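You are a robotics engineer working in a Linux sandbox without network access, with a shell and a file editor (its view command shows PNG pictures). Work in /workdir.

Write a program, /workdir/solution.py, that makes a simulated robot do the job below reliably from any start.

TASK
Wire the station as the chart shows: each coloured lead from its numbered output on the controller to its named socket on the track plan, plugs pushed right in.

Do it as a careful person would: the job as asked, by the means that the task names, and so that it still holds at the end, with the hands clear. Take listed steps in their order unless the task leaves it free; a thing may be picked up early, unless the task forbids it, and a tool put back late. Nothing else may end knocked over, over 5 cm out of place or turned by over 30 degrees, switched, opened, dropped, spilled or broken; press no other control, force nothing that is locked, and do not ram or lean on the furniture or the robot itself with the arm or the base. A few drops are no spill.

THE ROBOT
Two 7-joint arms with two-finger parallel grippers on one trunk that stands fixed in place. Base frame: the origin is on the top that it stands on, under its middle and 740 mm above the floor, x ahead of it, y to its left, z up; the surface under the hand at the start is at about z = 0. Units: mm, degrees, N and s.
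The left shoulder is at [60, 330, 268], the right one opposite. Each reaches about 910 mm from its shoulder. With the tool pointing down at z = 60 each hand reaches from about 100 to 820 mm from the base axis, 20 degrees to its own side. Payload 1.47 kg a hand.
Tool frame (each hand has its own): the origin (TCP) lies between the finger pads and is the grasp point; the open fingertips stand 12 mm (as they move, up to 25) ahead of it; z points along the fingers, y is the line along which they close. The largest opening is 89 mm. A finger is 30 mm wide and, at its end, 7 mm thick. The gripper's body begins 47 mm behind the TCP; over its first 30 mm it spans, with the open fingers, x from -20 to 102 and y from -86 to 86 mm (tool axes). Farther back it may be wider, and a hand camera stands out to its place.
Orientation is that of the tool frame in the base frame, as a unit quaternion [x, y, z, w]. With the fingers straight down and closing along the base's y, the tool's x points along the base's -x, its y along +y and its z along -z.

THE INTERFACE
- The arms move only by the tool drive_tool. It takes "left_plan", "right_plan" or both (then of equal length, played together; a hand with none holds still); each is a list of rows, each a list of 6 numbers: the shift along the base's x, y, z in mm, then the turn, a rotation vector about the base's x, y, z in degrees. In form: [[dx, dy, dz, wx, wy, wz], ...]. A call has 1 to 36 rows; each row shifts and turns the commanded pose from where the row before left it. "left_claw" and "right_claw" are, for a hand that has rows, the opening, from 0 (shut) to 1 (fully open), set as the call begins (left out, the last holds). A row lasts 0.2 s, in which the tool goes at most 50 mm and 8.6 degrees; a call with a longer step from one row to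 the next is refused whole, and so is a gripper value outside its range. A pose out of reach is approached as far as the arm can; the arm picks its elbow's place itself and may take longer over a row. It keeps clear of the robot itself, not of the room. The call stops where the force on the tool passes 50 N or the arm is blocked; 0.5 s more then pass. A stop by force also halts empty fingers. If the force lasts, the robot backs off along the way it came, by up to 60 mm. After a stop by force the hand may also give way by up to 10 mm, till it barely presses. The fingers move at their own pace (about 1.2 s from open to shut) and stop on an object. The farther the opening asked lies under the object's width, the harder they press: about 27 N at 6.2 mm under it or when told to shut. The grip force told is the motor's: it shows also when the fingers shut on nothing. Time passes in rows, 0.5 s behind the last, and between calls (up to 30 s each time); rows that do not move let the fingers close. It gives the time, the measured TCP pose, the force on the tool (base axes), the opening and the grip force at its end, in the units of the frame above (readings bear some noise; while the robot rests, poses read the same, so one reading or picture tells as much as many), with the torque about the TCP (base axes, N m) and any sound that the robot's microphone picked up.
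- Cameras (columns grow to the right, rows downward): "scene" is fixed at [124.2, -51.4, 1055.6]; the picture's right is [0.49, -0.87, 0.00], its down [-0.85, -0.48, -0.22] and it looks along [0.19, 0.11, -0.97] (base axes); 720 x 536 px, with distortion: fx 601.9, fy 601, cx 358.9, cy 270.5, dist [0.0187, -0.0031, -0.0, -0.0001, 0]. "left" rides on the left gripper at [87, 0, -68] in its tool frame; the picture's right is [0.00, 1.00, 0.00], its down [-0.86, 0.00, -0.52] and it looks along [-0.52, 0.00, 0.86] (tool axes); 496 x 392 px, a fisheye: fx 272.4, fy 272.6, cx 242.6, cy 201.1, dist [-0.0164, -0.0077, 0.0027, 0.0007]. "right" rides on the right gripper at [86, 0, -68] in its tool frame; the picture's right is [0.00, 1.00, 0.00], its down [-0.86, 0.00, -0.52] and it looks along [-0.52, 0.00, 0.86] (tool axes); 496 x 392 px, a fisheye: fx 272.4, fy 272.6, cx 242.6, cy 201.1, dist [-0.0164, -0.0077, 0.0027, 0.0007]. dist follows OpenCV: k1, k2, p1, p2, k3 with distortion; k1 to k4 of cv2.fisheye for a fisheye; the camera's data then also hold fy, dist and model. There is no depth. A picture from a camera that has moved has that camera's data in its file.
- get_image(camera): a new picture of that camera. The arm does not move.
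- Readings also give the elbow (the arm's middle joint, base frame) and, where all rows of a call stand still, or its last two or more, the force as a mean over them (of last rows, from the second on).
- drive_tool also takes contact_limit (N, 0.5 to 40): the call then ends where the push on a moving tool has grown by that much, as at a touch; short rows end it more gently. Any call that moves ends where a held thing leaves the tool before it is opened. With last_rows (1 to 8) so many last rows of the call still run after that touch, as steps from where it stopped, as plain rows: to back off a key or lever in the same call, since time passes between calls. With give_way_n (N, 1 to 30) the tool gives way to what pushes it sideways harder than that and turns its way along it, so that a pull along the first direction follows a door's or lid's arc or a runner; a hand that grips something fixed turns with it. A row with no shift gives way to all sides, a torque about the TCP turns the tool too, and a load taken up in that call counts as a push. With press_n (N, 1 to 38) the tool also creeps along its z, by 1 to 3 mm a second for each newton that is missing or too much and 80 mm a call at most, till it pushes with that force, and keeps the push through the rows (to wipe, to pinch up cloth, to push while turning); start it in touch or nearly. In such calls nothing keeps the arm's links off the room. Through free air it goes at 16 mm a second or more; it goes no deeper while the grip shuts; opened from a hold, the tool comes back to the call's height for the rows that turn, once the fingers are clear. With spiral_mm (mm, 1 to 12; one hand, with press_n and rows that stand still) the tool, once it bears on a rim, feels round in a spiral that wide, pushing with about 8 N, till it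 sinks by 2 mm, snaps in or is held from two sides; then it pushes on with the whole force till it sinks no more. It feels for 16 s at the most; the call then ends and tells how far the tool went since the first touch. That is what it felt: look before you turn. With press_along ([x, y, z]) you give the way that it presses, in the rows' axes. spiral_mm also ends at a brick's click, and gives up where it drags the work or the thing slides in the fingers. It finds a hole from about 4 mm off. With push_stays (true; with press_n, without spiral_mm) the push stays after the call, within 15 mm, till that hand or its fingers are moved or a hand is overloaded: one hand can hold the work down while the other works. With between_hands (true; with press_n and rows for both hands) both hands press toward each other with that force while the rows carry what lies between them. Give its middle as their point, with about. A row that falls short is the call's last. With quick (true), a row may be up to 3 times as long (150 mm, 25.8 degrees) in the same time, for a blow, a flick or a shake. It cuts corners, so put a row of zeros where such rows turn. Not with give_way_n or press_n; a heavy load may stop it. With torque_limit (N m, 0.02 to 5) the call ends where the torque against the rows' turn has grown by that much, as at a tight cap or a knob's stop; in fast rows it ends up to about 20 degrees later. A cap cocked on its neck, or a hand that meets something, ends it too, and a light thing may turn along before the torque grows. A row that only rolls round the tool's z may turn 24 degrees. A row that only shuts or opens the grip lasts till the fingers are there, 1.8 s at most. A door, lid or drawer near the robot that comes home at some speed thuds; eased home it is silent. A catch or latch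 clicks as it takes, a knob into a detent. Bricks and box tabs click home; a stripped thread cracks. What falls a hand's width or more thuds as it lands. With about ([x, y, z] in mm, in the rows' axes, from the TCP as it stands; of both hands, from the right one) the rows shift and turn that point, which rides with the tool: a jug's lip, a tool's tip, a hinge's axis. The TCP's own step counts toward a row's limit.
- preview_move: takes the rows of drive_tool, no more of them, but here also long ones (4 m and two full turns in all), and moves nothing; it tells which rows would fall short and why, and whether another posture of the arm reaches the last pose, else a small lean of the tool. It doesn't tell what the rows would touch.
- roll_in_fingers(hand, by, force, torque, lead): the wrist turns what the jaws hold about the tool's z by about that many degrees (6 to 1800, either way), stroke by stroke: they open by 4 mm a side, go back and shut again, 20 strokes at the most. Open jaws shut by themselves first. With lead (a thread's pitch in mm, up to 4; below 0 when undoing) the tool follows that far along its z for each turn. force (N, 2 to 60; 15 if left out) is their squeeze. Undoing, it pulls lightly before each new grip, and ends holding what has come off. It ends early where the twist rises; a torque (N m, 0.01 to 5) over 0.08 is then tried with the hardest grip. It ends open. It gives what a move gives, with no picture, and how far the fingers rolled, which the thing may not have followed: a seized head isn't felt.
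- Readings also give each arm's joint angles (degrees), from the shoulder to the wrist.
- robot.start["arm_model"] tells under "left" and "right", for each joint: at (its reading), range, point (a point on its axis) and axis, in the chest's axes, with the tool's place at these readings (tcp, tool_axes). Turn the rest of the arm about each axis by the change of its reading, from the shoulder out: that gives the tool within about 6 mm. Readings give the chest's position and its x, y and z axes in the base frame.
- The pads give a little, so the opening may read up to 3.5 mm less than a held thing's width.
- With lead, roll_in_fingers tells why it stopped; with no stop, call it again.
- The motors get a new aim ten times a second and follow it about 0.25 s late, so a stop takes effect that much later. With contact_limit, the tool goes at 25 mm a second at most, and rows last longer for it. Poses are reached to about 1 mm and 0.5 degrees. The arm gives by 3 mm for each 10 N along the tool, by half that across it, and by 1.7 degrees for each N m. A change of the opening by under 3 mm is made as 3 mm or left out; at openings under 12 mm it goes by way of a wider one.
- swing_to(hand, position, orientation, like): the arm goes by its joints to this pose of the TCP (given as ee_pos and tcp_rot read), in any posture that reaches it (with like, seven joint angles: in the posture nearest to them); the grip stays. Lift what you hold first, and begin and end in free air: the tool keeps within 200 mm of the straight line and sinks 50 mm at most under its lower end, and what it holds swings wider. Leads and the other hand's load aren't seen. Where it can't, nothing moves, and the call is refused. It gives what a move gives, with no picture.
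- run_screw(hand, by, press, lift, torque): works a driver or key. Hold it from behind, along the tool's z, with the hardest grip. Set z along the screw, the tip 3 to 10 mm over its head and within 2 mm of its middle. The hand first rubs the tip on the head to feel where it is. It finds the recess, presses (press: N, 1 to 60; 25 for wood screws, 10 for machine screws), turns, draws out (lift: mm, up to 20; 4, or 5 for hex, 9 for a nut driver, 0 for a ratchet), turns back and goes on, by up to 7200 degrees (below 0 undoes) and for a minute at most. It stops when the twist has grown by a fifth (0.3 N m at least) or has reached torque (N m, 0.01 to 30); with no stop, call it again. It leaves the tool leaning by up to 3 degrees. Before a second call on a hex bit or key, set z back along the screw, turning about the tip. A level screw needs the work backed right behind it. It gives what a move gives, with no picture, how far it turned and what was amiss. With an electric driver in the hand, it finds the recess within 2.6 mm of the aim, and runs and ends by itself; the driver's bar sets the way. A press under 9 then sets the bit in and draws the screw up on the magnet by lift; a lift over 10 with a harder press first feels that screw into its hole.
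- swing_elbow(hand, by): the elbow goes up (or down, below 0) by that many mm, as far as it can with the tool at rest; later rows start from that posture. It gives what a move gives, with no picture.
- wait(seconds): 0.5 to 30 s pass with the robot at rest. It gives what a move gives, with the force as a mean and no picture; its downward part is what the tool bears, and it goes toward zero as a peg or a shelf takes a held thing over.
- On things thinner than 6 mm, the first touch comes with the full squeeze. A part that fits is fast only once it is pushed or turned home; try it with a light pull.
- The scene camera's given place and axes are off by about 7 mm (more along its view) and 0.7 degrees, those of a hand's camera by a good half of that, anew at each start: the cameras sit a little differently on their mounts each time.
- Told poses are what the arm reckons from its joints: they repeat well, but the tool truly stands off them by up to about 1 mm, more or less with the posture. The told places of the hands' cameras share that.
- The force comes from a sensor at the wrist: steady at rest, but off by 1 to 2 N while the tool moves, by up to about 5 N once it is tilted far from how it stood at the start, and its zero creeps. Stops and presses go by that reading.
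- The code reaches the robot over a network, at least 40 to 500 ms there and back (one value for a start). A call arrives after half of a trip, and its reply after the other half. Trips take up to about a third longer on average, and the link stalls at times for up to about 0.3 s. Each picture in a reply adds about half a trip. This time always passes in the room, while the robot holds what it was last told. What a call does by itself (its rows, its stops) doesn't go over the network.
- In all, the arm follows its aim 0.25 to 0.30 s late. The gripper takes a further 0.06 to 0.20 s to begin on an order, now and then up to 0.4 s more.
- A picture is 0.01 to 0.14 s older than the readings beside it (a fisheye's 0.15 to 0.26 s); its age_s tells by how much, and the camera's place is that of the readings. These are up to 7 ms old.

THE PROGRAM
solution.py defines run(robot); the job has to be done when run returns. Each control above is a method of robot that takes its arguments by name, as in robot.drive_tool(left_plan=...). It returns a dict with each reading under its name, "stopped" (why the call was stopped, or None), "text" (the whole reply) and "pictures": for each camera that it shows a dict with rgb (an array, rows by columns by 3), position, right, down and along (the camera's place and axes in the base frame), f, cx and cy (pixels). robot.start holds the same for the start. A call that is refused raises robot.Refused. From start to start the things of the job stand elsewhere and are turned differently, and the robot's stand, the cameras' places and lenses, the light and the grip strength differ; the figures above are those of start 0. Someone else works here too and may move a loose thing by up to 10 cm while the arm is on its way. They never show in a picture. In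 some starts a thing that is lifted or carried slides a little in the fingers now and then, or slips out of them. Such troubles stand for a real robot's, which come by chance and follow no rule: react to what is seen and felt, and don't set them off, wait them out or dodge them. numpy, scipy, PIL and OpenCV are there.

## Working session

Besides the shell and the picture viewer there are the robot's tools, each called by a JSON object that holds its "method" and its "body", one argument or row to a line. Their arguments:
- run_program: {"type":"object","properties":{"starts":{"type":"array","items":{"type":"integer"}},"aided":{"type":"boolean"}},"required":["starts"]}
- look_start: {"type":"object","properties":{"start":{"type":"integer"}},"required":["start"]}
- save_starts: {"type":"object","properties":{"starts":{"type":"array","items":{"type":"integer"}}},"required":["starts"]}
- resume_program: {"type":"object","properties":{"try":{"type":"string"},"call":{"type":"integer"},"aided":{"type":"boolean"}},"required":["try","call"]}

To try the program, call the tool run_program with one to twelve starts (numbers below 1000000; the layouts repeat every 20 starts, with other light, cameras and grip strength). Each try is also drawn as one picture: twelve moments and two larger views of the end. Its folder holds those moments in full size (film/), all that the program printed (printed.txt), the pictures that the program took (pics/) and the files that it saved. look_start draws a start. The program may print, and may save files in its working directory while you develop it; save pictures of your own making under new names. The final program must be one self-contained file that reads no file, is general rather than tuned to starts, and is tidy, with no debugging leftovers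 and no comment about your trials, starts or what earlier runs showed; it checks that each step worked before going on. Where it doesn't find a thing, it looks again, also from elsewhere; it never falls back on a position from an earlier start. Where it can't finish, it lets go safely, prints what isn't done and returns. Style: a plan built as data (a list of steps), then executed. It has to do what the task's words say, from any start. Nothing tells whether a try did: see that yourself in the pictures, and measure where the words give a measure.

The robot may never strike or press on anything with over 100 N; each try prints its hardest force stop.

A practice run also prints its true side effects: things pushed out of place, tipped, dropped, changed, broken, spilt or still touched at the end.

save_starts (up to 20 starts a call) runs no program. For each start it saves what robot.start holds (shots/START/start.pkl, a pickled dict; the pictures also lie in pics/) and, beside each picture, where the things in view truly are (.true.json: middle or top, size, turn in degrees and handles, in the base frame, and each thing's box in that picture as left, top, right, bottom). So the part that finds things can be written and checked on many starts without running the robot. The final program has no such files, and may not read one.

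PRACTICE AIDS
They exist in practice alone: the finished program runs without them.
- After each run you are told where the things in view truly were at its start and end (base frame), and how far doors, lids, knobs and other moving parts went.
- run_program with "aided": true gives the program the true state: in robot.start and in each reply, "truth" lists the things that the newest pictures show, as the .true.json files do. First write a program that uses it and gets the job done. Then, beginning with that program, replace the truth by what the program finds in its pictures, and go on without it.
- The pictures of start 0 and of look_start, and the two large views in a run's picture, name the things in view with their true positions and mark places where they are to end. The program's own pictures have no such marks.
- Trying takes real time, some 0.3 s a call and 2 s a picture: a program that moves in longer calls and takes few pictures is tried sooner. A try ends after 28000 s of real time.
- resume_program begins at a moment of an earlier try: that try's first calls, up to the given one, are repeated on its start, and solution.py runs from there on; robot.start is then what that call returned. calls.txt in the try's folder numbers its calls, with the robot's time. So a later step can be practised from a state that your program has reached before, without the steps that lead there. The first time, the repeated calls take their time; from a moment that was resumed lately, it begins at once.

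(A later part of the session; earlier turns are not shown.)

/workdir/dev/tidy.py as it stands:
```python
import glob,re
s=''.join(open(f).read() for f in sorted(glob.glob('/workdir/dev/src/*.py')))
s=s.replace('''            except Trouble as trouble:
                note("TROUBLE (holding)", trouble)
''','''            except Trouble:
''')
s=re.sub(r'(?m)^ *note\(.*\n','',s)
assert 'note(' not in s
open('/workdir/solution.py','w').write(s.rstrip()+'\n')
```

```bash
cd /workdir/dev; cp -r src src_v11; python3 tidy.py; cp ../solution.py final_v11.py; md5sum ../solution.py; awk 'length>120' ../solution.py | wc -l; grep -nE 'open\(|pickle|note|imwrite|truth' ../solution.py; python3 -m pyflakes ../solution.py; sed -n 1,560p ../solution.py
```

```text
29ae4cc69c88f6fcbb77885379aa7a2f  ../solution.py
0
"""Wire the station as its chart shows.

The hand cameras find the station, the leads and the chart. Each plug is then picked up by the arm that reaches it
best, carried over its socket and pushed in until it snaps. An inspection from all round follows, after which any
plug that stands proud is pushed again and any that has come out is plugged in anew.
"""
import copy
import itertools
from collections import Counter
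from contextlib import contextmanager, suppress
from dataclasses import dataclass, replace
from functools import partial

import cv2
import numpy as np
from scipy.optimize import least_squares, linear_sum_assignment
from scipy.spatial.transform import Rotation

SIDE = {"left": 1, "right": -1}
UP = np.array([0.0, 0.0, 1.0])

# The equipment, in mm. Station axes: origin at output 4, x toward the track plan, y to the left.
BOARD_TOP, PLAN_TOP, CONTROLLER_TOP = 12.0, 38.0, 48.0
OUTPUTS = {f"output {n}": (0, 42 * (4 - n), CONTROLLER_TOP) for n in range(1, 8)}
PLAN_SOCKETS = {name: (x, y, PLAN_TOP) for name, (x, y) in {
    "LAMPS": (177, 105), "WEST": (113, 85), "LOOP": (153, 5), "MAIN": (113, 0),
    "YARD": (181, -85), "EAST": (113, -85), "SIGNAL": (139, -135)}.items()}
SOCKETS = {**OUTPUTS, **PLAN_SOCKETS}
BOARD = (-50, -425, 0), (215, 425, BOARD_TOP)
CONTROLLER = (-35, -152, 0), (30, 152, CONTROLLER_TOP)
TRACK_PLAN = (75, -153, 0), (206, 153, PLAN_TOP)
HALF_BODY, HALF_WIDTH, PIN, SLEEVE = 13.0, 6.0, 10.0, 10.0

# The hand, in tool axes.
CAMERA, FINGERTIP, HALF_FINGER = np.array([87.0, 0, -68]), 25.0, 15.0
OPEN_TIPS = np.array([[15, -51.9, 10.1], [15, 51.9, 10.1]])


class Trouble(Exception):
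    """A step did not work."""


class Refusal(Trouble):
    """A move was not begun."""


class Missing(Trouble):
    """The fingers shut where a plug should be, and found none."""


# ---------------------------------------------------------------- geometry

def turn(axis, degrees):
    """The rotation matrix, or an array of them, about the x, y or z axis."""
    cross = np.cross(np.eye(3), np.eye(3)["xyz".index(axis)])
    angle = np.radians(degrees)[..., None, None]
    return np.eye(3) + np.sin(angle) * cross + (1 - np.cos(angle)) * (cross @ cross)


def unit(vectors):
    return vectors / np.linalg.norm(vectors, axis=-1, keepdims=True)


def wrapped(degrees):
    return (degrees + 180) % 360 - 180


def ramp(values, low, high):
    return np.clip((values - low) / (high - low), 0, 1)


@dataclass
class Pose:
    """A place with axes, or an array of them."""
    at: np.ndarray
    axes: np.ndarray

    def __getitem__(self, index):
        return Pose(self.at[index], self.axes[index])

    @property
    def yaw(self):
        return np.degrees(np.arctan2(-self.axes[0, 1], self.axes[1, 1]))

    @property
    def stance(self):
        return np.r_[self.at, self.yaw, np.degrees(np.arctan2(self.axes[2, 0], -self.axes[2, 2]))]

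    def to_base(self, points):
        origin = self.at if self.at.ndim == 1 else self.at[..., None, :]
        return np.asarray(points, float) @ self.axes.swapaxes(-1, -2) + origin

    def to_local(self, points):
        return (np.asarray(points, float) - self.at) @ self.axes

    def within(self, frame):
        return Pose(frame.to_local(self.at), frame.axes.T @ self.axes)

    def step_to(self, other):
        """Shift and rotation vector (degrees) that lead to the other pose."""
        return np.r_[other.at - self.at, Rotation.from_matrix(other.axes @ self.axes.T).as_rotvec(degrees=True)]

    def stepped(self, step):
        return Pose(self.at + step[:3], Rotation.from_rotvec(step[3:], degrees=True).as_matrix() @ self.axes)


BASE = Pose(np.zeros(3), np.eye(3))


def tool_pose(stance):
    """A stance is x, y, z, yaw, lean: fingers down, camera toward the robot, then leant (camera up) and yawed."""
    stance = np.asarray(stance, float)
    return Pose(stance[..., :3], turn("z", stance[..., 3]) @ turn("y", 180 + stance[..., 4]))


def stance_with(own_point, at, yaw, lean):
    """The stance that puts a point of the tool at a place."""
    return np.r_[at - tool_pose([0, 0, 0, yaw, lean]).to_base(own_point), yaw, lean]


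def raised(stance, by):
    return stance + np.multiply.outer(by, [0, 0, 1, 0, 0])


class View:
    """A picture of a hand's fisheye camera. `mount` corrects its told place and axes, `grey` its colours."""

    def __init__(self, picture, tool, opening, mount, grey=np.ones(3)):
        self.picture, self.tool, self.opening, self.grey = picture, tool, opening, grey
        self.rgb = (picture["rgb"] / grey).astype(np.float32)
        told = np.array([picture["right"], picture["down"], picture["along"]], float).T
        self.camera = Pose(picture["position"] + told @ mount[:3],
                           told @ Rotation.from_rotvec(mount[3:], degrees=True).as_matrix())

    def remounted(self, mount):
        return View(self.picture, self.tool, self.opening, mount, self.grey)

    def within(self, frame):
        """The same view, with its poses in the axes of a frame."""
        view = copy.copy(self)
        view.camera, view.tool = self.camera.within(frame), self.tool.within(frame)
        return view

    def project(self, points):
        p, k = self.picture, self.picture["dist"]
        q = self.camera.to_local(points)
        off_axis = np.hypot(q[..., 0], q[..., 1]) + 1e-9
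        angle = np.arctan2(off_axis, q[..., 2])
        scale = angle * np.polyval([k[3], k[2], k[1], k[0], 1], angle ** 2) / off_axis
        return np.stack([p["f"] * q[..., 0] * scale + p["cx"], p["fy"] * q[..., 1] * scale + p["cy"]], -1)

    def scale(self, point):
        """Pixels to the mm at a point."""
        return self.picture["f"] / np.linalg.norm(point - self.camera.at)

    def sample(self, image, points, outside=0):
        """An image of this view, read where a grid of points shows."""
        pixels = self.project(points).astype(np.float32)
        return cv2.remap(image, pixels[..., 0], pixels[..., 1], cv2.INTER_LINEAR, borderValue=outside)

    def clear(self, things=()):
        """1 where the picture shows the room; 0 on the hand, in the dark corners and on things (their corners)."""
        height, width = self.rgb.shape[:2]
        mask = np.zeros((height, width), np.uint8)
        cv2.circle(mask, (width // 2, height // 2), int(0.55 * width), 1, -1)
        mask[-48:] = 0
        gap, tip = self.opening / 2, FINGERTIP - 13 * (self.opening / 89) ** 3
        parts = (((gap - 1, gap + 9, tip + 2), (gap - 1, gap + 15, -20)),
                 ((gap - 1, gap + 22, -12), (gap + 4, gap + 55, -50)))
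        fingers = [self.tool.to_base([(x, side * y, z) for *ys, z in part for y in ys for x in (-16, 17)])
                   for side in (-1, 1) for part in parts]
        for corners in (*fingers, *things):
            cv2.fillConvexPoly(mask, cv2.convexHull(self.project(corners).astype(np.int32)), 0)
        return mask.astype(np.float32)


def box_corners(centre, half_width, half_height):
    return centre + np.array(list(itertools.product((-1, 1), repeat=3))) * [half_width, half_width, half_height]


def level_grid(centre, half_x, half_y, pitch):
    """A level grid of points round a centre, x along its rows and y along its columns."""
    xs, ys = (np.arange(-round(half / pitch), round(half / pitch) + 1) * pitch for half in (half_x, half_y))
    return np.stack(np.broadcast_arrays(xs[:, None], ys[None, :], 0.0), -1) + centre


def surface_height(points):
    """The height of what is under points (station axes)."""
    return np.max([high[2] * ((points[..., :2] > low[:2]) & (points[..., :2] < high[:2])).all(-1)
                   for low, high in (BOARD, CONTROLLER, TRACK_PLAN)], 0)


# ---------------------------------------------------------------- finding the station

def socket_likeness(view, grid, pitch, on_plan):
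    """How much each grid point looks like a socket: a dark disc on the plan, a rimmed hole on the controller."""
    reach = 11.5 if on_plan else 6.5
    radius = np.linalg.norm(level_grid(np.zeros(3), reach, reach, pitch), axis=-1)
    rim, disc, outside = (0.2, 0.1, 1.0) if on_plan else (1.0, 0.4, 0.4)
    top = view.sample(view.rgb.mean(2), grid)
    scores = []
    for hole in (0.0, 0.9):  # the metal in a socket may catch the light
        pattern = np.select([radius < 2.7, radius < 4.0, radius < 8.3], [hole, rim, disc], outside)
        pattern = cv2.GaussianBlur(pattern.astype(np.float32), (0, 0), 0.6 / pitch)
        scores.append(cv2.matchTemplate(top, pattern, cv2.TM_CCOEFF_NORMED))
    score = np.pad(np.maximum(*scores), radius.shape[0] // 2)
    return score * cv2.erode(view.sample(view.clear(), grid), np.ones(radius.shape, np.uint8))


def peaks(score, least, apart):
    """Row and column of each local maximum, the best first."""
    found = np.argwhere((score >= cv2.dilate(score, np.ones((apart, apart), np.uint8))) & (score > least))
    return found[np.argsort(-score[tuple(found.T)])]


def find_station(view):
    """The station's rough pose from the pattern of the plan's sockets, or None."""
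    grid = level_grid(np.r_[view.camera.at[:2], PLAN_TOP], 320, 380, 1.0)
    discs = grid[tuple(peaks(socket_likeness(view, grid, 1.0, True), 0.6, 15)[:30].T)]
    pattern = np.array(list(PLAN_SOCKETS.values()), float)
    best, best_count = None, 4.5
    for (a, b), (p, q) in itertools.product(itertools.combinations(pattern, 2), itertools.permutations(discs, 2)):
        span = np.linalg.norm(b - a)
        if span > 150 and abs(np.linalg.norm(q - p) - span) < 0.04 * span:
            axes = turn("z", np.degrees(np.arctan2((q - p)[1], (q - p)[0]) - np.arctan2((b - a)[1], (b - a)[0])))
            station = Pose((p + q - axes @ (a + b)) / 2, axes)
            misses = np.linalg.norm(station.to_base(pattern)[:, None] - discs, axis=2).min(1)
            count = np.clip(1 - (misses / 8) ** 2, 0, 1).sum()
            if count > best_count:
                best, best_count = station, count
    return best


def spot_socket(view, place, on_plan, within):
    """The middle of the socket that shows near a place, or None."""
    grid = level_grid(place, within + 12, within + 12, 0.25)
    score = socket_likeness(view, grid, 0.25, on_plan)
    score[np.linalg.norm(grid - place, axis=-1) > within] = 0
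    best = np.unravel_index(score.argmax(), score.shape)
    return grid[best] if score[best] > 0.65 else None


def spot_fingertips(views):
    """The pixels of the outer corners of the two open fingertips, which stand dark against a changing ground."""
    shades = [np.minimum(shade, 0.75 * np.median(shade)) for shade in (view.rgb.mean(2) for view in views)]
    round_tip = level_grid(np.zeros(3), 17, 17, 0.2)[..., [2, 0, 1]]
    pattern = cv2.GaussianBlur(np.float32(np.sign(level_grid(np.zeros(3), 5, 5, 0.2)[..., :2].max(-1))), (0, 0), 2)
    view, pixels = views[0], []
    for tip in OPEN_TIPS:
        grid = view.tool.to_base(tip + round_tip * np.sign(tip))
        score = sum(cv2.matchTemplate(view.sample(shade, grid), pattern, cv2.TM_CCOEFF_NORMED) for shade in shades)
        score = np.pad(score, len(pattern) // 2)
        pixels.append(view.project(grid[np.unravel_index(score.argmax(), score.shape)]))
    return np.array(pixels)


def calibrate(views, station):
    """Fit the camera's mount and the station's pose to the fingertips and the sockets in several views."""
    mount, tips = np.zeros(6), spot_fingertips(views)
    for within in (12, 3):
        sights = []
        for view in views:
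            spotted = {name: spot_socket(view.remounted(mount), station.to_base(place), name in PLAN_SOCKETS, within)
                       for name, place in SOCKETS.items()}
            spotted = {name: view.remounted(mount).project(at) for name, at in spotted.items() if at is not None}
            if spotted:
                sights.append((view, [SOCKETS[name] for name in spotted], np.array(list(spotted.values()))))

        def moved(values):
            return station.stepped(np.r_[values[6:9], 0, 0, values[9]])

        def misses(values):
            sways = values[10:].reshape(-1, 6) * np.repeat([0.5, 0.1], 3)  # each told pose is a little off
            pixels = [view.remounted(values[:6] + sway).project(moved(values).to_base(places)) - seen
                      for (view, places, seen), sway in zip(sights, sways)]
            pixels.append(views[0].remounted(values[:6]).project(views[0].tool.to_base(OPEN_TIPS)) - tips)
            priors = np.r_[values[:3] / 8, values[3:6] / 2, moved(values).at[2], values[10:] * 0.3]
            return np.r_[np.vstack(pixels).ravel(), priors]

        if sum(len(places) for _, places, _ in sights) < 20:
            raise Trouble("too few sockets show")
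        fit = least_squares(misses, np.r_[mount, np.zeros(4 + 6 * len(sights))], loss="soft_l1", f_scale=within / 6)
        mount, station = fit.x[:6], moved(fit.x)
    tip_misses = views[0].remounted(mount).project(views[0].tool.to_base(OPEN_TIPS)) - tips
    if np.percentile(np.abs(fit.fun), 80) > 0.8 or np.abs(tip_misses).max() > 1.5 or abs(station.at[2]) > 1.5:
        raise Trouble("the sockets do not match the station's drawing")
    return mount, station


# ---------------------------------------------------------------- finding plugs

# Hue in degrees, and the saturations from which a pixel begins to count and fully counts.
TINTS = {"red": (3, 0.25, 0.50), "orange": (22, 0.56, 0.72), "yellow": (47, 0.40, 0.65), "green": (123, 0.15, 0.36),
         "blue": (221, 0.27, 0.46), "purple": (269, 0.16, 0.36)}
COLOURS = (*TINTS, "white")
PROUD_HEIGHT = 2.0  # a plug that stands this high over its seat is not right in


@dataclass(eq=False)
class Plug:
    """The middle of a plug's body, its yaw (0 with the pin toward the robot) and how steeply the pin points down."""
    centre: np.ndarray
    yaw: float
    pitch: float = 0.0
    score: float = 0.0

    @property
    def frame(self):
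        """x runs along the pin, y is level."""
        return tool_pose([*self.centre, self.yaw, -self.pitch])

    def along(self, by):
        return self.centre + np.multiply.outer(by, self.frame.axes[:, 0])

    def changed(self, by):
        """The plug after a change of x, y, z, yaw and pitch."""
        return Plug(self.centre + by[:3], self.yaw + by[3], self.pitch + by[4], self.score)

    def to_base(self, frame):
        return Plug(frame.to_base(self.centre), self.yaw + frame.yaw, self.pitch, self.score)


def distance(plug, other):
    return np.linalg.norm(plug.centre - other.centre)


def board_grey(view, station):
    """The colour of the grey board in a view."""
    spots = station.to_base(level_grid(np.array([85, 0, BOARD_TOP]), 120, 400, 5))
    bare = (np.abs(station.to_local(spots)[..., 1]) > 185) & (view.sample(view.clear(), spots) > 0.99)
    return np.median(view.sample(view.rgb, spots)[bare], 0) * view.grey if bare.sum() > 200 else view.grey


def colour_likeness(rgb, colour):
    """0 to 1 for each pixel of a picture whose grey board reads 1."""
    rgb = cv2.GaussianBlur(rgb, (0, 0), 0.7)
    hue, saturation, value = cv2.split(cv2.cvtColor(rgb, cv2.COLOR_RGB2HSV))
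    if colour == "white":  # paler than the track plan; brighter, or else a little warmer, than glare and metal
        ground = np.clip(cv2.morphologyEx(value, cv2.MORPH_OPEN, np.ones((45, 45), np.uint8)), 0.35, 0.7)
        warmth = rgb @ np.float32([1, 1, -2]) / (value + 0.01) + 0.1 * ramp(value, 1.55, 1.9)
        return ramp(warmth, 0.02, 0.10) * ramp(saturation, 0.19, 0.155) * ramp(value / ground, 1.15, 1.5)
    wanted, low, high = TINTS[colour]
    spread = 9 if wanted < 60 else 20
    off = np.abs(wrapped(hue - wanted))
    return ramp(saturation, low, high) * ramp(off, 1.6 * spread, 0.8 * spread) * ramp(value, 0.12, 0.25)


def visible(view, points):
    """Whether points (station axes) show in a view, hidden neither by the fingers nor by the two boxes."""
    sight = points[:, None] + unit(view.camera.at - points)[:, None] * np.arange(5, 80, 6)[:, None]
    return (view.sample(view.clear(), points[None])[0] > 0.9) & (sight[..., 2] > surface_height(sight)).all(1)


def thick_spots(view, likeness, near, reach):
    """Points on the lines of sight to whatever has a colour and is thicker than a cord."""
    grid = level_grid(np.r_[near[:2], 25], reach, reach, 1.5)
    disc = cv2.getStructuringElement(cv2.MORPH_ELLIPSE, (5, 5))
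    thick = cv2.morphologyEx(view.sample(likeness, grid), cv2.MORPH_OPEN, disc)
    spots = cv2.GaussianBlur(thick, (0, 0), 4) - cv2.GaussianBlur(thick, (0, 0), 10)
    return grid[tuple(peaks(spots, 0.1, 11)[:12].T)]


# Places along and beside a plug, with weights that add up to 1 where just the plug and its sleeve have the colour.
PROBES = np.array([(ahead, aside, weight / (len(aheads) * len(asides))) for aheads, asides, weight in (
    ((-10, -5, 0, 5, 10), (-4, 0, 4), 0.75), ((-17, -21, -25), (0,), 0.25), ((-12, -4, 4, 12), (-11, 11), -0.5),
    ((-22, 22), (-7, 7), -0.35), ((21, 25), (-2, 2), -0.25)) for ahead in aheads for aside in asides])


def guess_plug(views, likenesses, view, spot):
    """The plug that best explains a spot of one view in all of them. One that lies flat is preferred."""
    heights, sight = np.arange(6.0, 111, 2), spot - view.camera.at
    centres = view.camera.at + np.outer((heights - view.camera.at[2]) / sight[2], sight)
    lifts = heights - surface_height(centres) - HALF_WIDTH
    possible = (lifts > -1) & visible(view, centres)
    if not possible.any():
        return Plug(spot, 0.0)
    centres, lifts = centres[possible], lifts[possible]
    pitches, yaws = (grid.ravel() for grid in np.meshgrid([-25, 0, 25, 50, 75], np.arange(0, 360, 15)))
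    axes = tool_pose(np.c_[np.zeros((len(yaws), 3)), yaws, -pitches]).axes[..., 0]
    total, count = 0, 0
    for other, likeness in zip(views, likenesses):
        aside = unit(np.cross(axes, (centres - other.camera.at)[:, None]))
        points = centres[:, None, None] + PROBES[:, :1] * axes[:, None] + PROBES[:, 1:2] * aside[:, :, None]
        scores = other.sample(likeness, points.reshape(-1, len(PROBES), 3)) @ PROBES[:, 2]
        shows = visible(other, centres)[:, None]
        total, count = total + shows * scores.reshape(len(centres), -1), count + shows
    scores = total / count - 0.05 * (lifts[:, None] > 1) - 0.05 * (pitches != 0) - 0.1 * (count < len(views))
    height, direction = np.unravel_index(scores.argmax(), scores.shape)
    return Plug(centres[height], yaws[direction], pitches[direction], scores.max())


def pixels_round(view, ends, radius):
    """Column and row of the clear pixels that show what lies within a radius of the line between two points."""
    mask = np.zeros(view.rgb.shape[:2], np.uint8)
    cv2.line(mask, *view.project(ends).round().astype(int).tolist(), 1, int(2 * radius * view.scale(ends.mean(0))))
    return np.argwhere(mask * view.clear())[:, ::-1]


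def drawn(view, plug, pixels, blur):
    """How much of each pixel the coloured part of a plug covers, with blurred edges."""
    depth = np.full(len(pixels), -np.inf)
    body = (HALF_BODY - 0.3, 5.7), (0.3 - HALF_BODY, 5.7)
    sleeve = (-HALF_BODY, 3.4), (-HALF_BODY - SLEEVE - 6, 1.4)
    for rings in (body, sleeve):
        corners = [(ahead, y, z) for ahead, half in rings for y in (-half, half) for z in (-half, half)]
        corners = view.project(plug.frame.to_base(corners))
        hull = corners[cv2.convexHull(corners.astype(np.float32), returnPoints=False)[:, 0]]
        edges = np.roll(hull, -1, 0) - hull
        inward = np.c_[-edges[:, 1], edges[:, 0]] / np.linalg.norm(edges, axis=1)[:, None]
        depth = np.maximum(depth, (pixels @ inward.T - (hull * inward).sum(1)).min(1))
    return 0.5 + 0.5 * np.tanh(depth / (2 * blur))


def overlap(expected, seen):
    return np.minimum(expected, seen).sum() / (np.maximum(expected, seen).sum() + 20)


def fit_plug(views, colour, guess, freedom):
    """Fit a plug's outline to views. `freedom` lists the changes by which it may well differ from the guess."""
    def moved(amounts):
        return guess.changed(amounts @ freedom)

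    amounts = np.zeros(len(freedom))
    likenesses = [colour_likeness(view.rgb, colour) for view in views]
    for margin, blur in ((9, 2.0), (3.5, 0.0)):
        plug, patches = moved(amounts), []
        for view, likeness in zip(views, likenesses):
            scale = view.scale(plug.centre)
            pixels = pixels_round(view, plug.along([HALF_BODY - 4, -HALF_BODY]), HALF_WIDTH + 1 + margin)
            seen = cv2.GaussianBlur(likeness, (0, 0), blur * scale + 0.3)[pixels[:, 1], pixels[:, 0]]
            patches.append((view, pixels, seen, scale))

        def misses(values):
            return np.concatenate([(drawn(view, moved(values), pixels, 0.5 + 0.6 * blur * scale) - seen) / scale
                                   for view, pixels, seen, scale in patches] + [values])

        amounts = least_squares(lambda values: misses(values - 1), amounts + 1, diff_step=0.01, max_nfev=25).x - 1
    plug = moved(amounts)
    return replace(plug, score=min(overlap(drawn(view, plug, pixels, 0.5), seen) for view, pixels, seen, _ in patches))


SLIDING, TUMBLING = np.diag([15.0, 15, 8, 30, 20])[[0, 1, 3]], np.diag([15.0, 15, 8, 30, 20])


def settled(plug):
    """A fitted plug, corrected by what the surface or the socket that bears it allows."""
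    for socket in SOCKETS.values():
        if plug.pitch > 65 and np.linalg.norm(plug.centre[:2] - socket[:2]) < 5:
            return replace(plug, centre=np.r_[socket[:2], plug.centre[2]], pitch=90.0)
    flat = surface_height(plug.centre) + HALF_WIDTH
    pitch = max(plug.pitch, -np.degrees(np.arcsin(ramp(plug.centre[2] - flat, 0, HALF_BODY))))
    pitch -= np.clip(pitch, -1.5, 1.5)
    height = flat + HALF_BODY * abs(np.sin(np.radians(pitch)))
    if abs(plug.pitch) > 20 or plug.centre[2] > height + 2.5:
        return plug
    return replace(plug, centre=np.r_[plug.centre[:2], height], pitch=pitch)


def find_plugs(views, colour, near, reach, count, known):
    """The likeliest loose plugs of a colour round a point. `known` lists the corners of things to be overlooked."""
    likenesses = [colour_likeness(view.rgb, colour) * view.clear(known) for view in views]
    guesses = [guess_plug(views, likenesses, view, spot)
               for view, likeness in zip(views, likenesses) for spot in thick_spots(view, likeness, near, reach)]
    found, fitted = [], []
    for guess in sorted(guesses, key=lambda guess: -guess.score):
        if len(found) == count or guess.score < 0.45:
            break
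        showing = [view for view in views if visible(view, guess.centre[None])[0]]
        if all(distance(guess, other) > 14 for other in fitted):
            plug = fit_plug(showing, colour, guess, TUMBLING if len(showing) > 1 else SLIDING)
            fitted.append(guess)
            x, y, _ = plug.centre
            by_board = -130 < x < BOARD[1][0] and abs(y) < BOARD[1][1] + 35  # not on the arms, the chart or the clutter
            if plug.score > 0.55 and by_board:
                found.append(replace(settled(plug), score=(plug.score + guess.score) / 2))
    return found


def seated_plug(socket, yaw=0.0):
    return Plug(np.array(SOCKETS[socket]) + HALF_BODY * UP, yaw, 90.0)


def colour_evidence(view):
    """For each colour a picture: 1 on that colour, -1 on the ground, 0 where other cords or the hand hide both."""
    likenesses = {colour: colour_likeness(view.rgb, colour) for colour in COLOURS}
    evidence = {}
    for colour, own in likenesses.items():
        others = cv2.dilate(np.max([likenesses[other] for other in COLOURS if other != colour], 0), np.ones((3, 3)))
        if colour == "white":  # a standing white plug can be told only from dark ground
            own = np.maximum(ramp(view.rgb.max(2), 0.5, 0.85), others)
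        evidence[colour] = np.float32((own - (1 - own) * (1 - others)) * view.clear())
    return evidence


def upright_grid(view, centre, half_height, half_width):
    """An upright grid of points, half a mm apart, that faces the camera."""
    across = np.array([UP, unit(np.cross(UP, view.camera.at - centre)), np.zeros(3)])
    return centre + level_grid(np.zeros(3), half_height, half_width, 0.5) @ across


def outline_fits(view, evidence, plug):
    """How well a standing plug's outline fits, from 6 mm lower to 14 higher (rows) and 4 to either side, in half mm."""
    grid = upright_grid(view, plug.centre, 25, 12)
    shape = np.float32(drawn(view, plug, view.project(grid).reshape(-1, 2), 0.1).reshape(grid.shape[:2]))
    outline = shape - cv2.GaussianBlur(shape, (0, 0), 4)
    seen = view.sample(evidence, upright_grid(view, plug.centre + 4 * UP, 35, 16))
    return cv2.matchTemplate(seen, outline, cv2.TM_CCORR) / np.abs(outline).sum()


def colour_by_foot(view, evidence, plug, row, column):
    """How plainly a standing plug's colour shows beside its foot. Row and column take up the view's own error."""
    foot = view.sample(evidence, upright_grid(view, plug.centre - 11.5 * UP, 10, 15))[row:row + 23, column:column + 49]
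    return max(foot[:, :5].mean(1).max(), foot[:, -5:].mean(1).max())


def standing_heights(views, plugs):
    """How far over its seat each plug (by colour and socket) shows in low views; infinite if it does not show."""
    heights = np.arange(-2, 9.1, 0.5)
    fits, fills, feet = ({key: [] for key in plugs} for _ in range(3))
    for view in views:
        evidence = colour_evidence(view)
        found = {key: outline_fits(view, evidence[key[0]], plug) for key, plug in plugs.items()
                 if np.linalg.norm(view.camera.at - plug.centre) < 330 and unit(view.camera.at - plug.centre)[2] < 0.8}
        for key, fit in found.items():
            common = sum(found.values())[4:23, 2:-2]  # what all plugs share is the view's own error
            row, column = np.unravel_index(common.argmax(), common.shape)
            fits[key].append(fit[row:row + len(heights), column:column + 5].max(1))
            body = upright_grid(view, plugs[key].centre + 3 * UP, 8, 4)
            fills[key].append(view.sample(evidence[key[0]], body).clip(0).mean())
            feet[key].append(colour_by_foot(view, evidence[key[0]], plugs[key], row, column))

    def height(key):
        least_fill = 0.2 if key[1] in PLAN_SOCKETS else 0.5  # cords hide more of a plug on the track plan
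        if not fits[key] or np.max(fits[key]) <= 0.08 or np.median(fills[key]) <= least_fill:
            return np.inf
        fitted = heights[sum(fits[key]).argmax()]
        cord_at_foot = key[0] != "white" and np.percentile(feet[key], 25) > 0.15  # its own cord would mask a gap
        return max(fitted, PROUD_HEIGHT) if cord_at_foot else fitted

    return {key: height(key) for key in plugs}

# ---------------------------------------------------------------- reading the chart

def chart_frame(station):
    """About where the chart leans behind the station: z runs up its face."""
    return Pose(station.to_base([250, 0, 90]), station.axes @ turn("y", 30))


def bar_ends(likeness):
    """The left and right end of the long coloured bar in a picture of the chart, or None."""
    _, labels, stats, _ = cv2.connectedComponentsWithStats(np.uint8(likeness > 0.5))
    for label, (left, _, width, height, area) in enumerate(stats):
        if 140 < width < 240 and height < 35 and area > 4 * width:
            rows, columns = np.nonzero(labels == label)
            line = np.polyfit(columns, rows, 1)
            return [(column, np.polyval(line, column)) for column in (left, left + width - 1)]
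    return None
def cut_out(ink):
python3.13: No module named pyflakes
```

```bash
cd /workdir/dev; sed -n 1020,1560p ../solution.py
```

```text
                      for skew, start in zip(skews, starts)]
        ends = np.array([hold.stance_for(goal.to_base(arm.station)) for goal in goals])
        roomy = hand_crowding(tool_pose(ends), RELEASE_OPENING, blocks) < 1
        ends, scores = ends[roomy], np.array([goal.score for goal in goals])[roomy]
        for choice in np.argsort(grip_costs):
            if not np.isfinite(grip_costs[choice]) or not len(ends):
                break
            start = starts[choice]
            joints, costs = arm.postures(start, blocks, 8)
            if len(joints):
                deliveries = delivery_costs(arm, arm.chain.swayed(joints), start, ends, blocks, cords) - scores
                costs = costs + np.maximum(*np.split(deliveries, 2)).min(1) + grip_costs[choice]
                if np.isfinite(costs.min()):
                    above = arm.chain.follow(joints[costs.argmin()], np.linspace(start, lifted(start), 4))[0][-1]
                    yield Route(costs.min(), arm, plug, above, slant, skews[choice])
                    break


# ---------------------------------------------------------------- the job

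SEARCH_PLACES = [Plug(np.array([x, y, BOARD_TOP]), 0.0) for x, y in (
    (50, 0), (40, 200), (40, -200), (40, 380), (40, -380), (150, 200), (150, -200), (-110, 170), (-110, -170))]
ELSEWHERE = np.array([(0, 0, 0), (-30, 25, 15), (20, -30, 0), (-25, -25, 30)])
LOW_VIEWPOINTS = [(x, side * y, -side * yaw)
                  for x, y, yaw in ((150, 270, 90), (20, 250, 65), (-90, 130, 35), (-110, 40, 0)) for side in (1, -1)]
HOPS = ((0, 0), (-2.5, 0), (-0.5, 2.3), (-0.5, -2.3), (2.5, 0), (-5, 0), (5, 0), (-3, 2.3), (-3, -2.3))
# A cord hangs as its plugs are turned. Near these yaws the slack stays off the other sockets.
TIDY_YAWS = {**dict.fromkeys(OUTPUTS, 15),
             "LAMPS": -45, "WEST": -45, "LOOP": -90, "MAIN": -10, "YARD": -75, "EAST": -60, "SIGNAL": 45}
# A cord that lies on a leaning finger slides off an upright one: changes of yaw, and the share of the lean to keep.
UNHOOKING_TURNS = ((0, 0), (0, 1), (0, -0.6), (45, 0), (-45, 0))
CLEAR_SCORE = 0.7
FIRM_PUSH = 25
SNAP_HEIGHT = 5.0  # a plug that stands higher over its seat snaps when it is pushed home
CORD_REACH = 275.0
DETOUR_COST = 2.0


@dataclass
class Step:
    """One entry of a plan. Its action raises Trouble unless it has worked."""
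    purpose: str
    action: object
    tries: int = 4


class Job:
    """What is known of the station, and the steps of wiring it. Plugs are kept in station axes."""

    def __init__(self, robot):
        self.arms = [Arm(robot, hand) for hand in SIDE]
        self.doubt = (-85, 85)  # how far to either side the station may stand from where the arms take it to be
        self.wiring = {}
        self.loose = {colour: [] for colour in COLOURS}
        self.seated = {colour: {} for colour in COLOURS}
        self.proud = {}  # by colour and socket, how high each plug shows that does not look right in
        self.hidden = set()  # the sockets whose plug does not show but was felt in place
        self.pressed = Counter()  # by socket, how often its plug was felt in place and pushed again
        self.attempt = 0
        self.tried = Counter()

    # ---- moving about

    def obstacles(self, arm, but=None, parked=False):
        blocks = [row for aside in self.doubt for row in furniture(arm.station.stepped(np.r_[0, aside, np.zeros(4)]))]
        for colour in COLOURS:
            blocks += [plug_block(plug.to_base(arm.station))
                       for plug in [*self.loose[colour], *self.seated[colour].values()] if plug is not but]
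        for other in self.arms:
            if other is not arm:
                blocks += other.blocks(PARKED if parked else other.joints)
        return blocks + [block(BASE, arm.foot, arm.foot + 70 * UP, FOOT_RADIUS)]

    def cords(self, arm, but=None):
        return [cord_block(plug.to_base(arm.station))
                for plugs in self.seated.values() for plug in plugs.values() if plug is not but]

    def airspace(self, arm):
        """The obstacles of a travelling hand, which also stays over the cords."""
        return self.obstacles(arm) + self.cords(arm) + [block(arm.station, (-60, -460, 0), (230, 460, 105))]

    def has_room(self, arm, stances):
        """Whether an arm can follow some stances with its links clear of everything."""
        postures, reached = arm.chain.follow(arm.joints, stances)
        return reached and np.isfinite(arm.posture_cost(postures, self.obstacles(arm))).all()

    def park(self, arm):
        if np.abs(arm.joints - PARKED).max() > 10:
            arm.travel(PARKED, self.airspace(arm))

    def make_way(self, arm):
        for other in self.arms:
            if other is not arm:
                self.park(other)

    def look_from(self, arm, at, yaws, lean):
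        """A view with the camera near a point (station axes), at the most comfortable of some yaws."""
        self.make_way(arm)
        blocks, choices = self.airspace(arm), []
        for shift in np.roll(ELSEWHERE, -self.attempt, 0):
            for yaw in yaws:
                stance = stance_with(CAMERA, arm.station.to_base(at + shift), arm.station.yaw + yaw, lean)
                if hand_crowding(tool_pose(stance), arm.opening, blocks) < 1:
                    choices += zip(*arm.postures(stance, blocks, 1))
            if choices:
                with suppress(Refusal):
                    arm.travel(min(choices, key=lambda choice: choice[1])[0], blocks)
                    return arm.look()
        raise Trouble(f"the {arm.hand} camera cannot get to its viewpoint")

    def nearer_first(self, y):
        return sorted(self.arms, key=lambda arm: -arm.side * y)

    def look_down(self, arms, x, y):
        """A view of the board round a point; if need be from farther ahead, or by the second arm."""
        for arm, ahead in itertools.product(arms, (10, 55, 100)):
            with suppress(Trouble):
                at = (np.clip(x + ahead, -110, 160), y, 230)
                return self.look_from(arm, at, arm.side * np.array([0, 30, 60, 90]), 15).within(arm.station)
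        raise Trouble("no camera can get over the plug")

    # ---- looking

    def locate_station(self, arm):
        """Find the station, and learn how the camera sits on its mount and how it renders colours."""
        side = arm.side
        if arm.opening < 88:
            arm.grip(89)
        views = [self.look_from(arm, (110, side * 60 - 30, 400), [side * 10], 15)]
        station = find_station(views[0])
        if station is None:
            raise Trouble("the station is not in view")
        for other in self.arms if len(self.doubt) > 1 else [arm]:
            other.station = station
        self.doubt = (0,)
        for x, y, z, yaw, lean in ((70, 40, 270, 70, 10), (80, 130, 250, -15, 35), (-20, -130, 250, 20, -15)):
            views.append(self.look_from(arm, (x, side * y, z), [side * yaw], lean))
        arm.mount, arm.station = calibrate(views, station)
        arm.grey = board_grey(views[0].remounted(arm.mount), arm.station)

    def lookalikes(self, arm, colour):
        """What has a lead's colour but is no loose plug: its seated end, and the white feet of the arms."""
        feet = [box_corners(arm.station.to_local(other.foot + 27 * UP), 60, 30) for other in self.arms]
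        return feet + [box_corners(plug.centre + 4 * UP, 9, 19) for plug in self.seated[colour].values()]

    def locate_leads(self, arm):
        """Find the plugs on an arm's side of the board."""
        near = np.array([30, arm.side * 300, 260])
        views = [self.look_from(arm, near, [arm.side * 30], 15).within(arm.station)]
        for colour in COLOURS:
            found = self.loose[colour] + find_plugs(views, colour, near, 170, 2, self.lookalikes(arm, colour))
            best = sorted(found, key=lambda plug: -plug.score)[:2]
            self.loose[colour] = sorted(best, key=lambda plug: abs(plug.centre[1]))
        arm.grip(0)

    def study_chart(self):
        arm = self.arms[(self.attempt + 1) % 2]
        self.wiring = read_chart(self.look_from(arm, (50, 0, 385), [0], -42), arm.station)

    def plugs_near(self, guess, colour):
        """The loose plugs of a colour round a guess, seen from both of its sides; the clear and near ones first."""
        arms = self.nearer_first(guess.centre[1])
        spots = sorted(guess.frame.to_base([(0, -65, 0), (0, 65, 0)]), key=lambda spot: arms[0].side * spot[1])
        try:
            views = [self.look_down(arms, x, y) for x, y, _ in spots]
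        except Trouble:
            return []
        count = 2 - len(self.seated[colour])
        found = find_plugs(views, colour, guess.centre, 160, count, self.lookalikes(arms[0], colour))
        for plug in found:
            if distance(plug, guess) < 10:  # the earlier sight of it counts too
                plug.score = max(plug.score, (plug.score + guess.score) / 2)
        return sorted(found, key=lambda plug: (plug.score < CLEAR_SCORE, distance(plug, guess)))

    def sight(self, colour):
        """A loose plug of a lead, looked for first where one was last. A faint one serves if no clear one shows."""
        known, sightings = self.loose[colour], []
        for guess in known + sorted(SEARCH_PLACES, key=partial(distance, (known + SEARCH_PLACES)[0])):
            found = self.plugs_near(guess, colour)
            if found and (distance(found[0], guess) > 45 or abs(np.sin(np.radians(found[0].yaw - guess.yaw))) > 0.6):
                guess = found[0]
                found = self.plugs_near(guess, colour) or [replace(guess, score=guess.score * 0.7)]
            if found:
                sightings.append(found + [plug for plug in known if distance(plug, guess) > 100])
                if found[0].score >= CLEAR_SCORE:
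                    break
        if not sightings:
            raise Trouble(f"no loose {colour} plug shows")
        self.loose[colour] = max(sightings, key=lambda plugs: plugs[0].score)[:2 - len(self.seated[colour])]
        return self.loose[colour][0]

    def low_views(self):
        """Views of the boxes from all round, each by the nearer arm that can get there."""
        views = []
        for x, y, yaw in LOW_VIEWPOINTS[::2] + LOW_VIEWPOINTS[1::2]:
            for arm in self.nearer_first(y):
                with suppress(Trouble):
                    views.append(self.look_from(arm, (x, y, 190), [yaw], -30).within(arm.station))
                    break
        if len(views) < len(LOW_VIEWPOINTS) / 2:
            raise Trouble("too few viewpoints can be reached")
        return views

    def inspect(self):
        """See whether every plug that was pushed in still stands in its socket, and right in."""
        self.proud = {}
        plugs = {(colour, socket): plug for colour in COLOURS for socket, plug in self.seated[colour].items()}
        heights = standing_heights(self.low_views(), plugs)
        for (colour, socket), height in heights.items():
            excused = socket in self.hidden and np.isinf(height)
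            if height >= PROUD_HEIGHT + 0.5 * (self.pressed[socket] > 1) and not excused:
                self.proud[colour, socket] = height

    # ---- handling a plug

    def best_route(self, plug, goals, slants):
        """The easiest route, shunning what was tried before in this step."""
        found = []
        for arm in self.arms:
            blocks, cords = self.obstacles(arm, plug, parked=True), self.cords(arm, plug)
            found += [replace(route, cost=route.cost + self.tried[arm] / 2 + self.tried[arm, route.slant])
                      for route in routes(arm, plug, goals, slants, blocks, cords)]
        return min(found, key=lambda route: route.cost, default=None)

    def set_out(self, route):
        """Bring the hand over the plug of a route."""
        self.tried.update([route.arm, (route.arm, route.slant)])
        self.make_way(route.arm)
        route.arm.travel(route.posture, self.airspace(route.arm))

    def reach_down(self, route, stance):
        """Bring the open fingers down to a stance; returns whether they touched the surface there."""
        arm = route.arm
        arm.move(raised(stance, 45), opening=grip_opening(route.skew), speed=0.5)
        arm.move(raised(stance, 14), speed=0.2, contact_limit=5)
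        arm.settle(raised(stance, 14))
        touched = arm.move(raised(stance, -3), speed=0.04, contact_limit=3.5)
        if arm.pose.at[2] > stance[2] + 5:
            raise Trouble("the fingers met something over the plug")
        return touched

    def pick(self, route, colour):
        """From over a loose plug, have a close look, go down and take it; returns how it is held."""
        arm, hold, expected = route.arm, Hold.ideal(route.slant), route.plug.to_base(route.arm.station)
        arm.move(raised(hold.stance_for(replace(expected, yaw=expected.yaw + route.skew)), 55), opening=45, speed=0.5)
        seen = fit_plug([arm.look()], colour, expected, SLIDING)
        if seen.score < 0.5 or distance(seen, expected) > 7 or abs(seen.yaw - expected.yaw) > 12:
            raise Trouble(f"the {colour} plug is no longer where it was")
        stance = hold.stance_for(replace(seen, yaw=seen.yaw + route.skew))
        touched = self.reach_down(route, stance)
        corners = arm.station.to_local(arm.pose.to_base([(-HALF_FINGER, 0, FINGERTIP), (HALF_FINGER, 0, FINGERTIP)]))
        higher = (corners[:, 2] - surface_height(route.plug.centre)).min()
        if touched and abs(higher) < 1.5:  # the surface under the plug is now known by touch
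            seen = seen.changed(np.r_[0, 0, higher, 0, 0])
        arm.take_plug()
        return replace(hold, centre=arm.pose.to_local(seen.centre) * [1, 0, 1])

    def carry(self, arm, hold, goals):
        """Bring the held plug over the goal that is easiest to get to; returns the stance that puts it there."""
        start = arm.aim.stance
        ends = np.array([hold.stance_for(goal.to_base(arm.station)) for goal in goals])
        costs = delivery_costs(arm, arm.joints[None], start, raised(ends, 1.5), self.obstacles(arm), self.cords(arm))[0]
        costs -= [goal.score for goal in goals]
        paths = (carry_path(start, ends[index]) for index in np.argsort(costs)[:6] if np.isfinite(costs[index]))
        passable = (path for path in paths if arm.can_pass([*path, drawn_back(path[-1]), lifted(drawn_back(path[-1]))]))
        path = next(passable, None)
        if path is None:
            raise Trouble("there is no way to carry the plug")
        opening = arm.opening
        if arm.move(*path[:-3], speed=0.7, contact_limit=15) or arm.opening < opening - 2:
            raise Trouble("the plug was lost or held back on its way")
        return path[-1]

    def sighted_seat(self, arm, socket, seat):
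        """The stance that seats the held plug, corrected halfway by where the socket shows from over it."""
        place = arm.station.to_base(SOCKETS[socket])
        spotted = spot_socket(arm.look(), place, socket in PLAN_SOCKETS, 4)
        return seat if spotted is None else seat + np.r_[(spotted - place) / 2, 0, 0]

    def push(self, arm, seat, force):
        """Push the held plug down with a force; returns how high over its seat it stays."""
        arm.shift((seat[2] - 22 - arm.aim.at[2]) * UP, 0.03, contact_limit=force)
        return arm.pose.at[2] - seat[2]

    def push_home(self, arm, seat):
        """Push the held plug into the socket under it, feeling for the hole in small hops, until it snaps."""
        for hop in HOPS:
            over = raised(seat + np.r_[turn("z", seat[3])[:, :2] @ hop, 0, 0], PIN + 5)
            if arm.move(over, speed=0.15, contact_limit=8) == FELL_SHORT:
                break
            arm.settle(over)
            mouth = min(self.push(arm, seat, 3.5), PIN + 1.5)
            self.push(arm, seat, 9)
            entered = arm.snapped or self.push(arm, seat, 16) < mouth - 1.5
            if entered and not arm.snapped:
                self.push(arm, seat, FIRM_PUSH)
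            if arm.snapped:
                self.push(arm, seat, FIRM_PUSH)
                return
            arm.shift((over[2] - arm.aim.at[2]) * UP, 0.1)
            if entered or not arm.holds_plug:
                break
        raise Trouble("the plug does not go in")

    def take_and_push(self, arm, seat, height):
        """Take a standing plug, with the hand at a height over the stance that seats it, and push it down."""
        stance = raised(seat, height)
        if arm.move(stance, speed=0.2, contact_limit=6):
            raise Trouble("the fingers met something over the plug")
        arm.settle(stance)
        arm.take_plug()
        self.push(arm, seat, FIRM_PUSH)

    def let_go(self, arm):
        """Open the fingers, draw them off the plug, rise over the cords without hooking one, and shut them."""
        arm.grip(max(arm.opening, RELEASE_OPENING))
        back = drawn_back(arm.aim.stance)
        for goal in (back, back, lifted(back)):
            if np.linalg.norm(goal[:3] - arm.aim.at) > 3:
                arm.shift(goal[:3] - arm.aim.at, 0.2, contact_limit=6)
        *at, yaw, lean = arm.aim.stance
        for twist, share in UNHOOKING_TURNS:
            turned = np.r_[at, yaw + twist, lean * share]
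            high = lifted(turned, ARCH_HEIGHT)
            way = np.vstack([np.linspace(arm.aim.stance, turned, 4), np.linspace(turned, high, 5)])
            if self.has_room(arm, way) and not arm.move(turned, high, speed=0.35, contact_limit=4):
                arm.grip(0)
                break

    def resting_places(self, colour, plug):
        """Places beside the boxes, off the other leads and within the cord's reach, scored by nearness to the plug."""
        places = [Plug(np.array([x, side * y, BOARD_TOP + HALF_WIDTH]), -side * yaw)
                  for side in (-1, 1) for x in (20, 70) for y in (205, 240, 275) for yaw in (0, 40)]
        places = [replace(place, score=-(distance(place, plug) / 250) ** 2) for place in places
                  if all(distance(place, end) < CORD_REACH for end in self.seated[colour].values())]
        leads = [other.along(np.arange(-170, 30, 10))
                 for plugs in self.loose.values() for other in plugs if other is not plug]
        free = [place for place in places
                if all(np.linalg.norm(lead - place.centre, axis=1).min() > 24 for lead in leads)]
        return free or places

    def lay_down(self, arm, hold, places):
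        """Set the held plug down at one of some places or, if it is held back, under where it got to."""
        with suppress(Trouble):
            self.carry(arm, hold, places)
        arm.shift(-hold.plug(arm.pose).centre[2] * UP, 0.1, contact_limit=3.5)

    @contextmanager
    def holding(self, route, colour):
        """Take a plug; afterwards lay it down, unless it has snapped into a socket, and let go."""
        arm = route.arm
        self.set_out(route)
        try:
            hold, arm.snapped = self.pick(route, colour), False
            self.loose[colour].remove(route.plug)
            origin = hold.plug(arm.pose.within(arm.station))
            try:
                yield hold
            except Trouble:
                if arm.holds_plug:
                    self.lay_down(arm, hold, [origin] + self.resting_places(colour, origin))
                raise
            finally:
                if not arm.snapped:
                    left = hold.plug(arm.pose.within(arm.station))
                    self.loose[colour].insert(0, Plug(np.r_[left.centre[:2], BOARD_TOP], left.yaw))
        finally:
            self.let_go(arm)

    def move_by_cord(self, plug, places):
        """Take the cord behind a plug that no hand can get at, and lay it at one of some places."""
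        cord = replace(plug, centre=plug.along(-35))
        route = self.best_route(cord, places, LAYING_SLANTS)
        if route is None:
            raise Trouble("no hand can take the plug where it lies")
        arm, hold = route.arm, Hold.ideal(route.slant)
        self.set_out(route)
        try:
            self.reach_down(route, hold.stance_for(replace(cord, yaw=cord.yaw + route.skew).to_base(arm.station)))
            arm.grip(0)
            self.lay_down(arm, hold, places)
        finally:
            self.let_go(arm)

    def route_to(self, colour, goals):
        """A route that brings a plug of a lead to a goal. One that lies awkwardly is first laid elsewhere."""
        for detours in range(3):
            plug = self.sight(colour)
            direct = self.best_route(plug, goals, PLUGGING_SLANTS)
            if direct and (detours == 2 or direct.cost < DETOUR_COST * (1 + detours + self.attempt)):
                return direct
            places = self.resting_places(colour, plug)
            detour = self.best_route(plug, places, LAYING_SLANTS)
            if direct and not (detour and detour.cost + DETOUR_COST < direct.cost):
                return direct
            if detour:
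                with self.holding(detour, colour) as hold:
                    self.lay_down(detour.arm, hold, places)
            else:
                self.move_by_cord(plug, places)
        raise Trouble(f"the {colour} plug keeps lying awkwardly")

    def connect(self, colour, socket):
        """Bring one end of a lead into a socket."""
        if self.attempt in (2, 4):  # the other end may lie better
            self.loose[colour].reverse()
        goals = [replace(seated_plug(socket, TIDY_YAWS[socket] + off), score=-(off / 120) ** 2)
                 for off in range(-180, 180, 15)]
        route = self.route_to(colour, goals)
        with self.holding(route, colour) as hold:
            arm = route.arm
            seat = self.sighted_seat(arm, socket, self.carry(arm, hold, goals))
            self.push_home(arm, seat)
            self.seated[colour][socket] = seated_plug(socket, seat[3] - arm.station.yaw)
            with suppress(Trouble):  # a fresh, higher grip does not jam the plug or rest on a cord beside it
                arm.grip(RELEASE_OPENING)
                self.take_and_push(arm, arm.aim.stance, 3)

    def comb(self, arm, seat, way):
        """Open the fingers astride a plug and slide their tips forward (1) or back (-1) over the surface."""
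        arm.grip(RELEASE_OPENING)
        start, end = [seat, seat + np.r_[36 * turn("z", seat[3])[:, 0], 0, 0]][::way]
        if self.has_room(arm, [start, end]) and not arm.move(raised(start, 3), speed=0.15, contact_limit=6):
            self.push(arm, seat, 3)
            arm.shift(0.7 * UP, 0.1)
            arm.shift(end[:3] - start[:3], 0.1, contact_limit=6)
            arm.shift(6 * UP, 0.1, contact_limit=6)

    def push_again(self, plug, height):
        """Push a standing plug home, and once more after combing each way for a cord that may lie under it."""
        route = self.best_route(plug, [replace(plug, yaw=plug.yaw + skew) for skew in STANDING_SKEWS], PLUGGING_SLANTS)
        if route is None:
            raise Trouble("no hand can take the plug where it stands")
        arm, yaw = route.arm, plug.yaw + route.skew
        seat = Hold.ideal(route.slant).stance_for(replace(plug, yaw=yaw).to_base(arm.station))
        back = drawn_back(raised(seat, height))
        self.set_out(route)
        arm.move(lifted(back), opening=RELEASE_OPENING)
        try:
            arm.move(back, speed=0.2, contact_limit=6)
            arm.snapped = False
            self.take_and_push(arm, seat, height)
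            plug.yaw = yaw
            if height > SNAP_HEIGHT and not arm.snapped:
                raise Trouble("the plug does not go in")
            for way in (1, -1):
                with suppress(Trouble):
                    self.comb(arm, seat, way)
                    self.take_and_push(arm, seat, PROUD_HEIGHT)
        finally:
            self.let_go(arm)

    def press(self, colour, socket):
        """Push home a plug that does not look right in. One that may be out and is not felt in place is loose again."""
        height = self.proud[colour, socket]
        shows = np.isfinite(height)
        try:
            self.push_again(self.seated[colour][socket], height if shows else PROUD_HEIGHT)
        except Trouble as trouble:
            if height <= SNAP_HEIGHT and not isinstance(trouble, Missing):
                raise
            self.loose[colour].append(self.seated[colour].pop(socket))
            self.hidden.discard(socket)
            del self.pressed[socket]
        else:
            self.pressed[socket] += 1
            if not shows:
                self.hidden.add(socket)

    # ---- the plans

    def preparation(self):
        plan = []
        for arm in self.arms:
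            plan += [Step(f"find the station with the {arm.hand} camera", partial(self.locate_station, arm)),
                     Step(f"find the leads on the {arm.hand}", partial(self.locate_leads, arm))]
        return plan + [Step("read the chart", self.study_chart)]

    def connections(self):
        """The steps still to do: the leads that lie nearest first, and of each its nearer socket first."""
        lying = {colour: (plugs + SEARCH_PLACES)[0].centre for colour, plugs in self.loose.items()}
        return [Step(f"plug the {colour} lead into {socket}", partial(self.connect, colour, socket), tries=6)
                for colour in sorted(self.wiring, key=lambda colour: abs(lying[colour][1]))
                for socket in sorted(self.wiring[colour], key=lambda end: np.linalg.norm(SOCKETS[end] - lying[colour]))
                if socket not in self.seated[colour]]

    def inspection(self):
        return [Step("inspect the plugs", self.inspect)]

    def pressings(self):
        return [Step(f"push the {colour} plug right into {socket}", partial(self.press, colour, socket))
                for colour, socket in self.proud]

    def ending(self):
        return [Step(f"bring the {arm.hand} hand clear", partial(self.park, arm)) for arm in reversed(self.arms)]

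    def execute(self, plan):
        """Do the steps of a plan, each until it works or its tries are spent; returns those that are not done."""
        undone = []
        for step in plan:
            self.tried.clear()
            for self.attempt in range(step.tries):
                try:
                    step.action()
                    break
                except (Trouble, ValueError, cv2.error) as trouble:  # the last two: a picture that yields no fit
                    print(f"Could not {step.purpose}: {trouble}")
            else:
                undone.append(step)
        return undone


def run(robot):
    job = Job(robot)
    undone = job.execute(job.preparation())
    if not undone:
        for _ in range(5):
            job.execute(job.pressings())
            job.execute(job.connections())
            undone = job.execute(job.inspection()) + job.pressings() + job.connections()
            if not undone:
                break
    undone += job.execute(job.ending())
    print("\n".join(f"Not done: {step.purpose}" for step in undone) or "The station is wired.")
```

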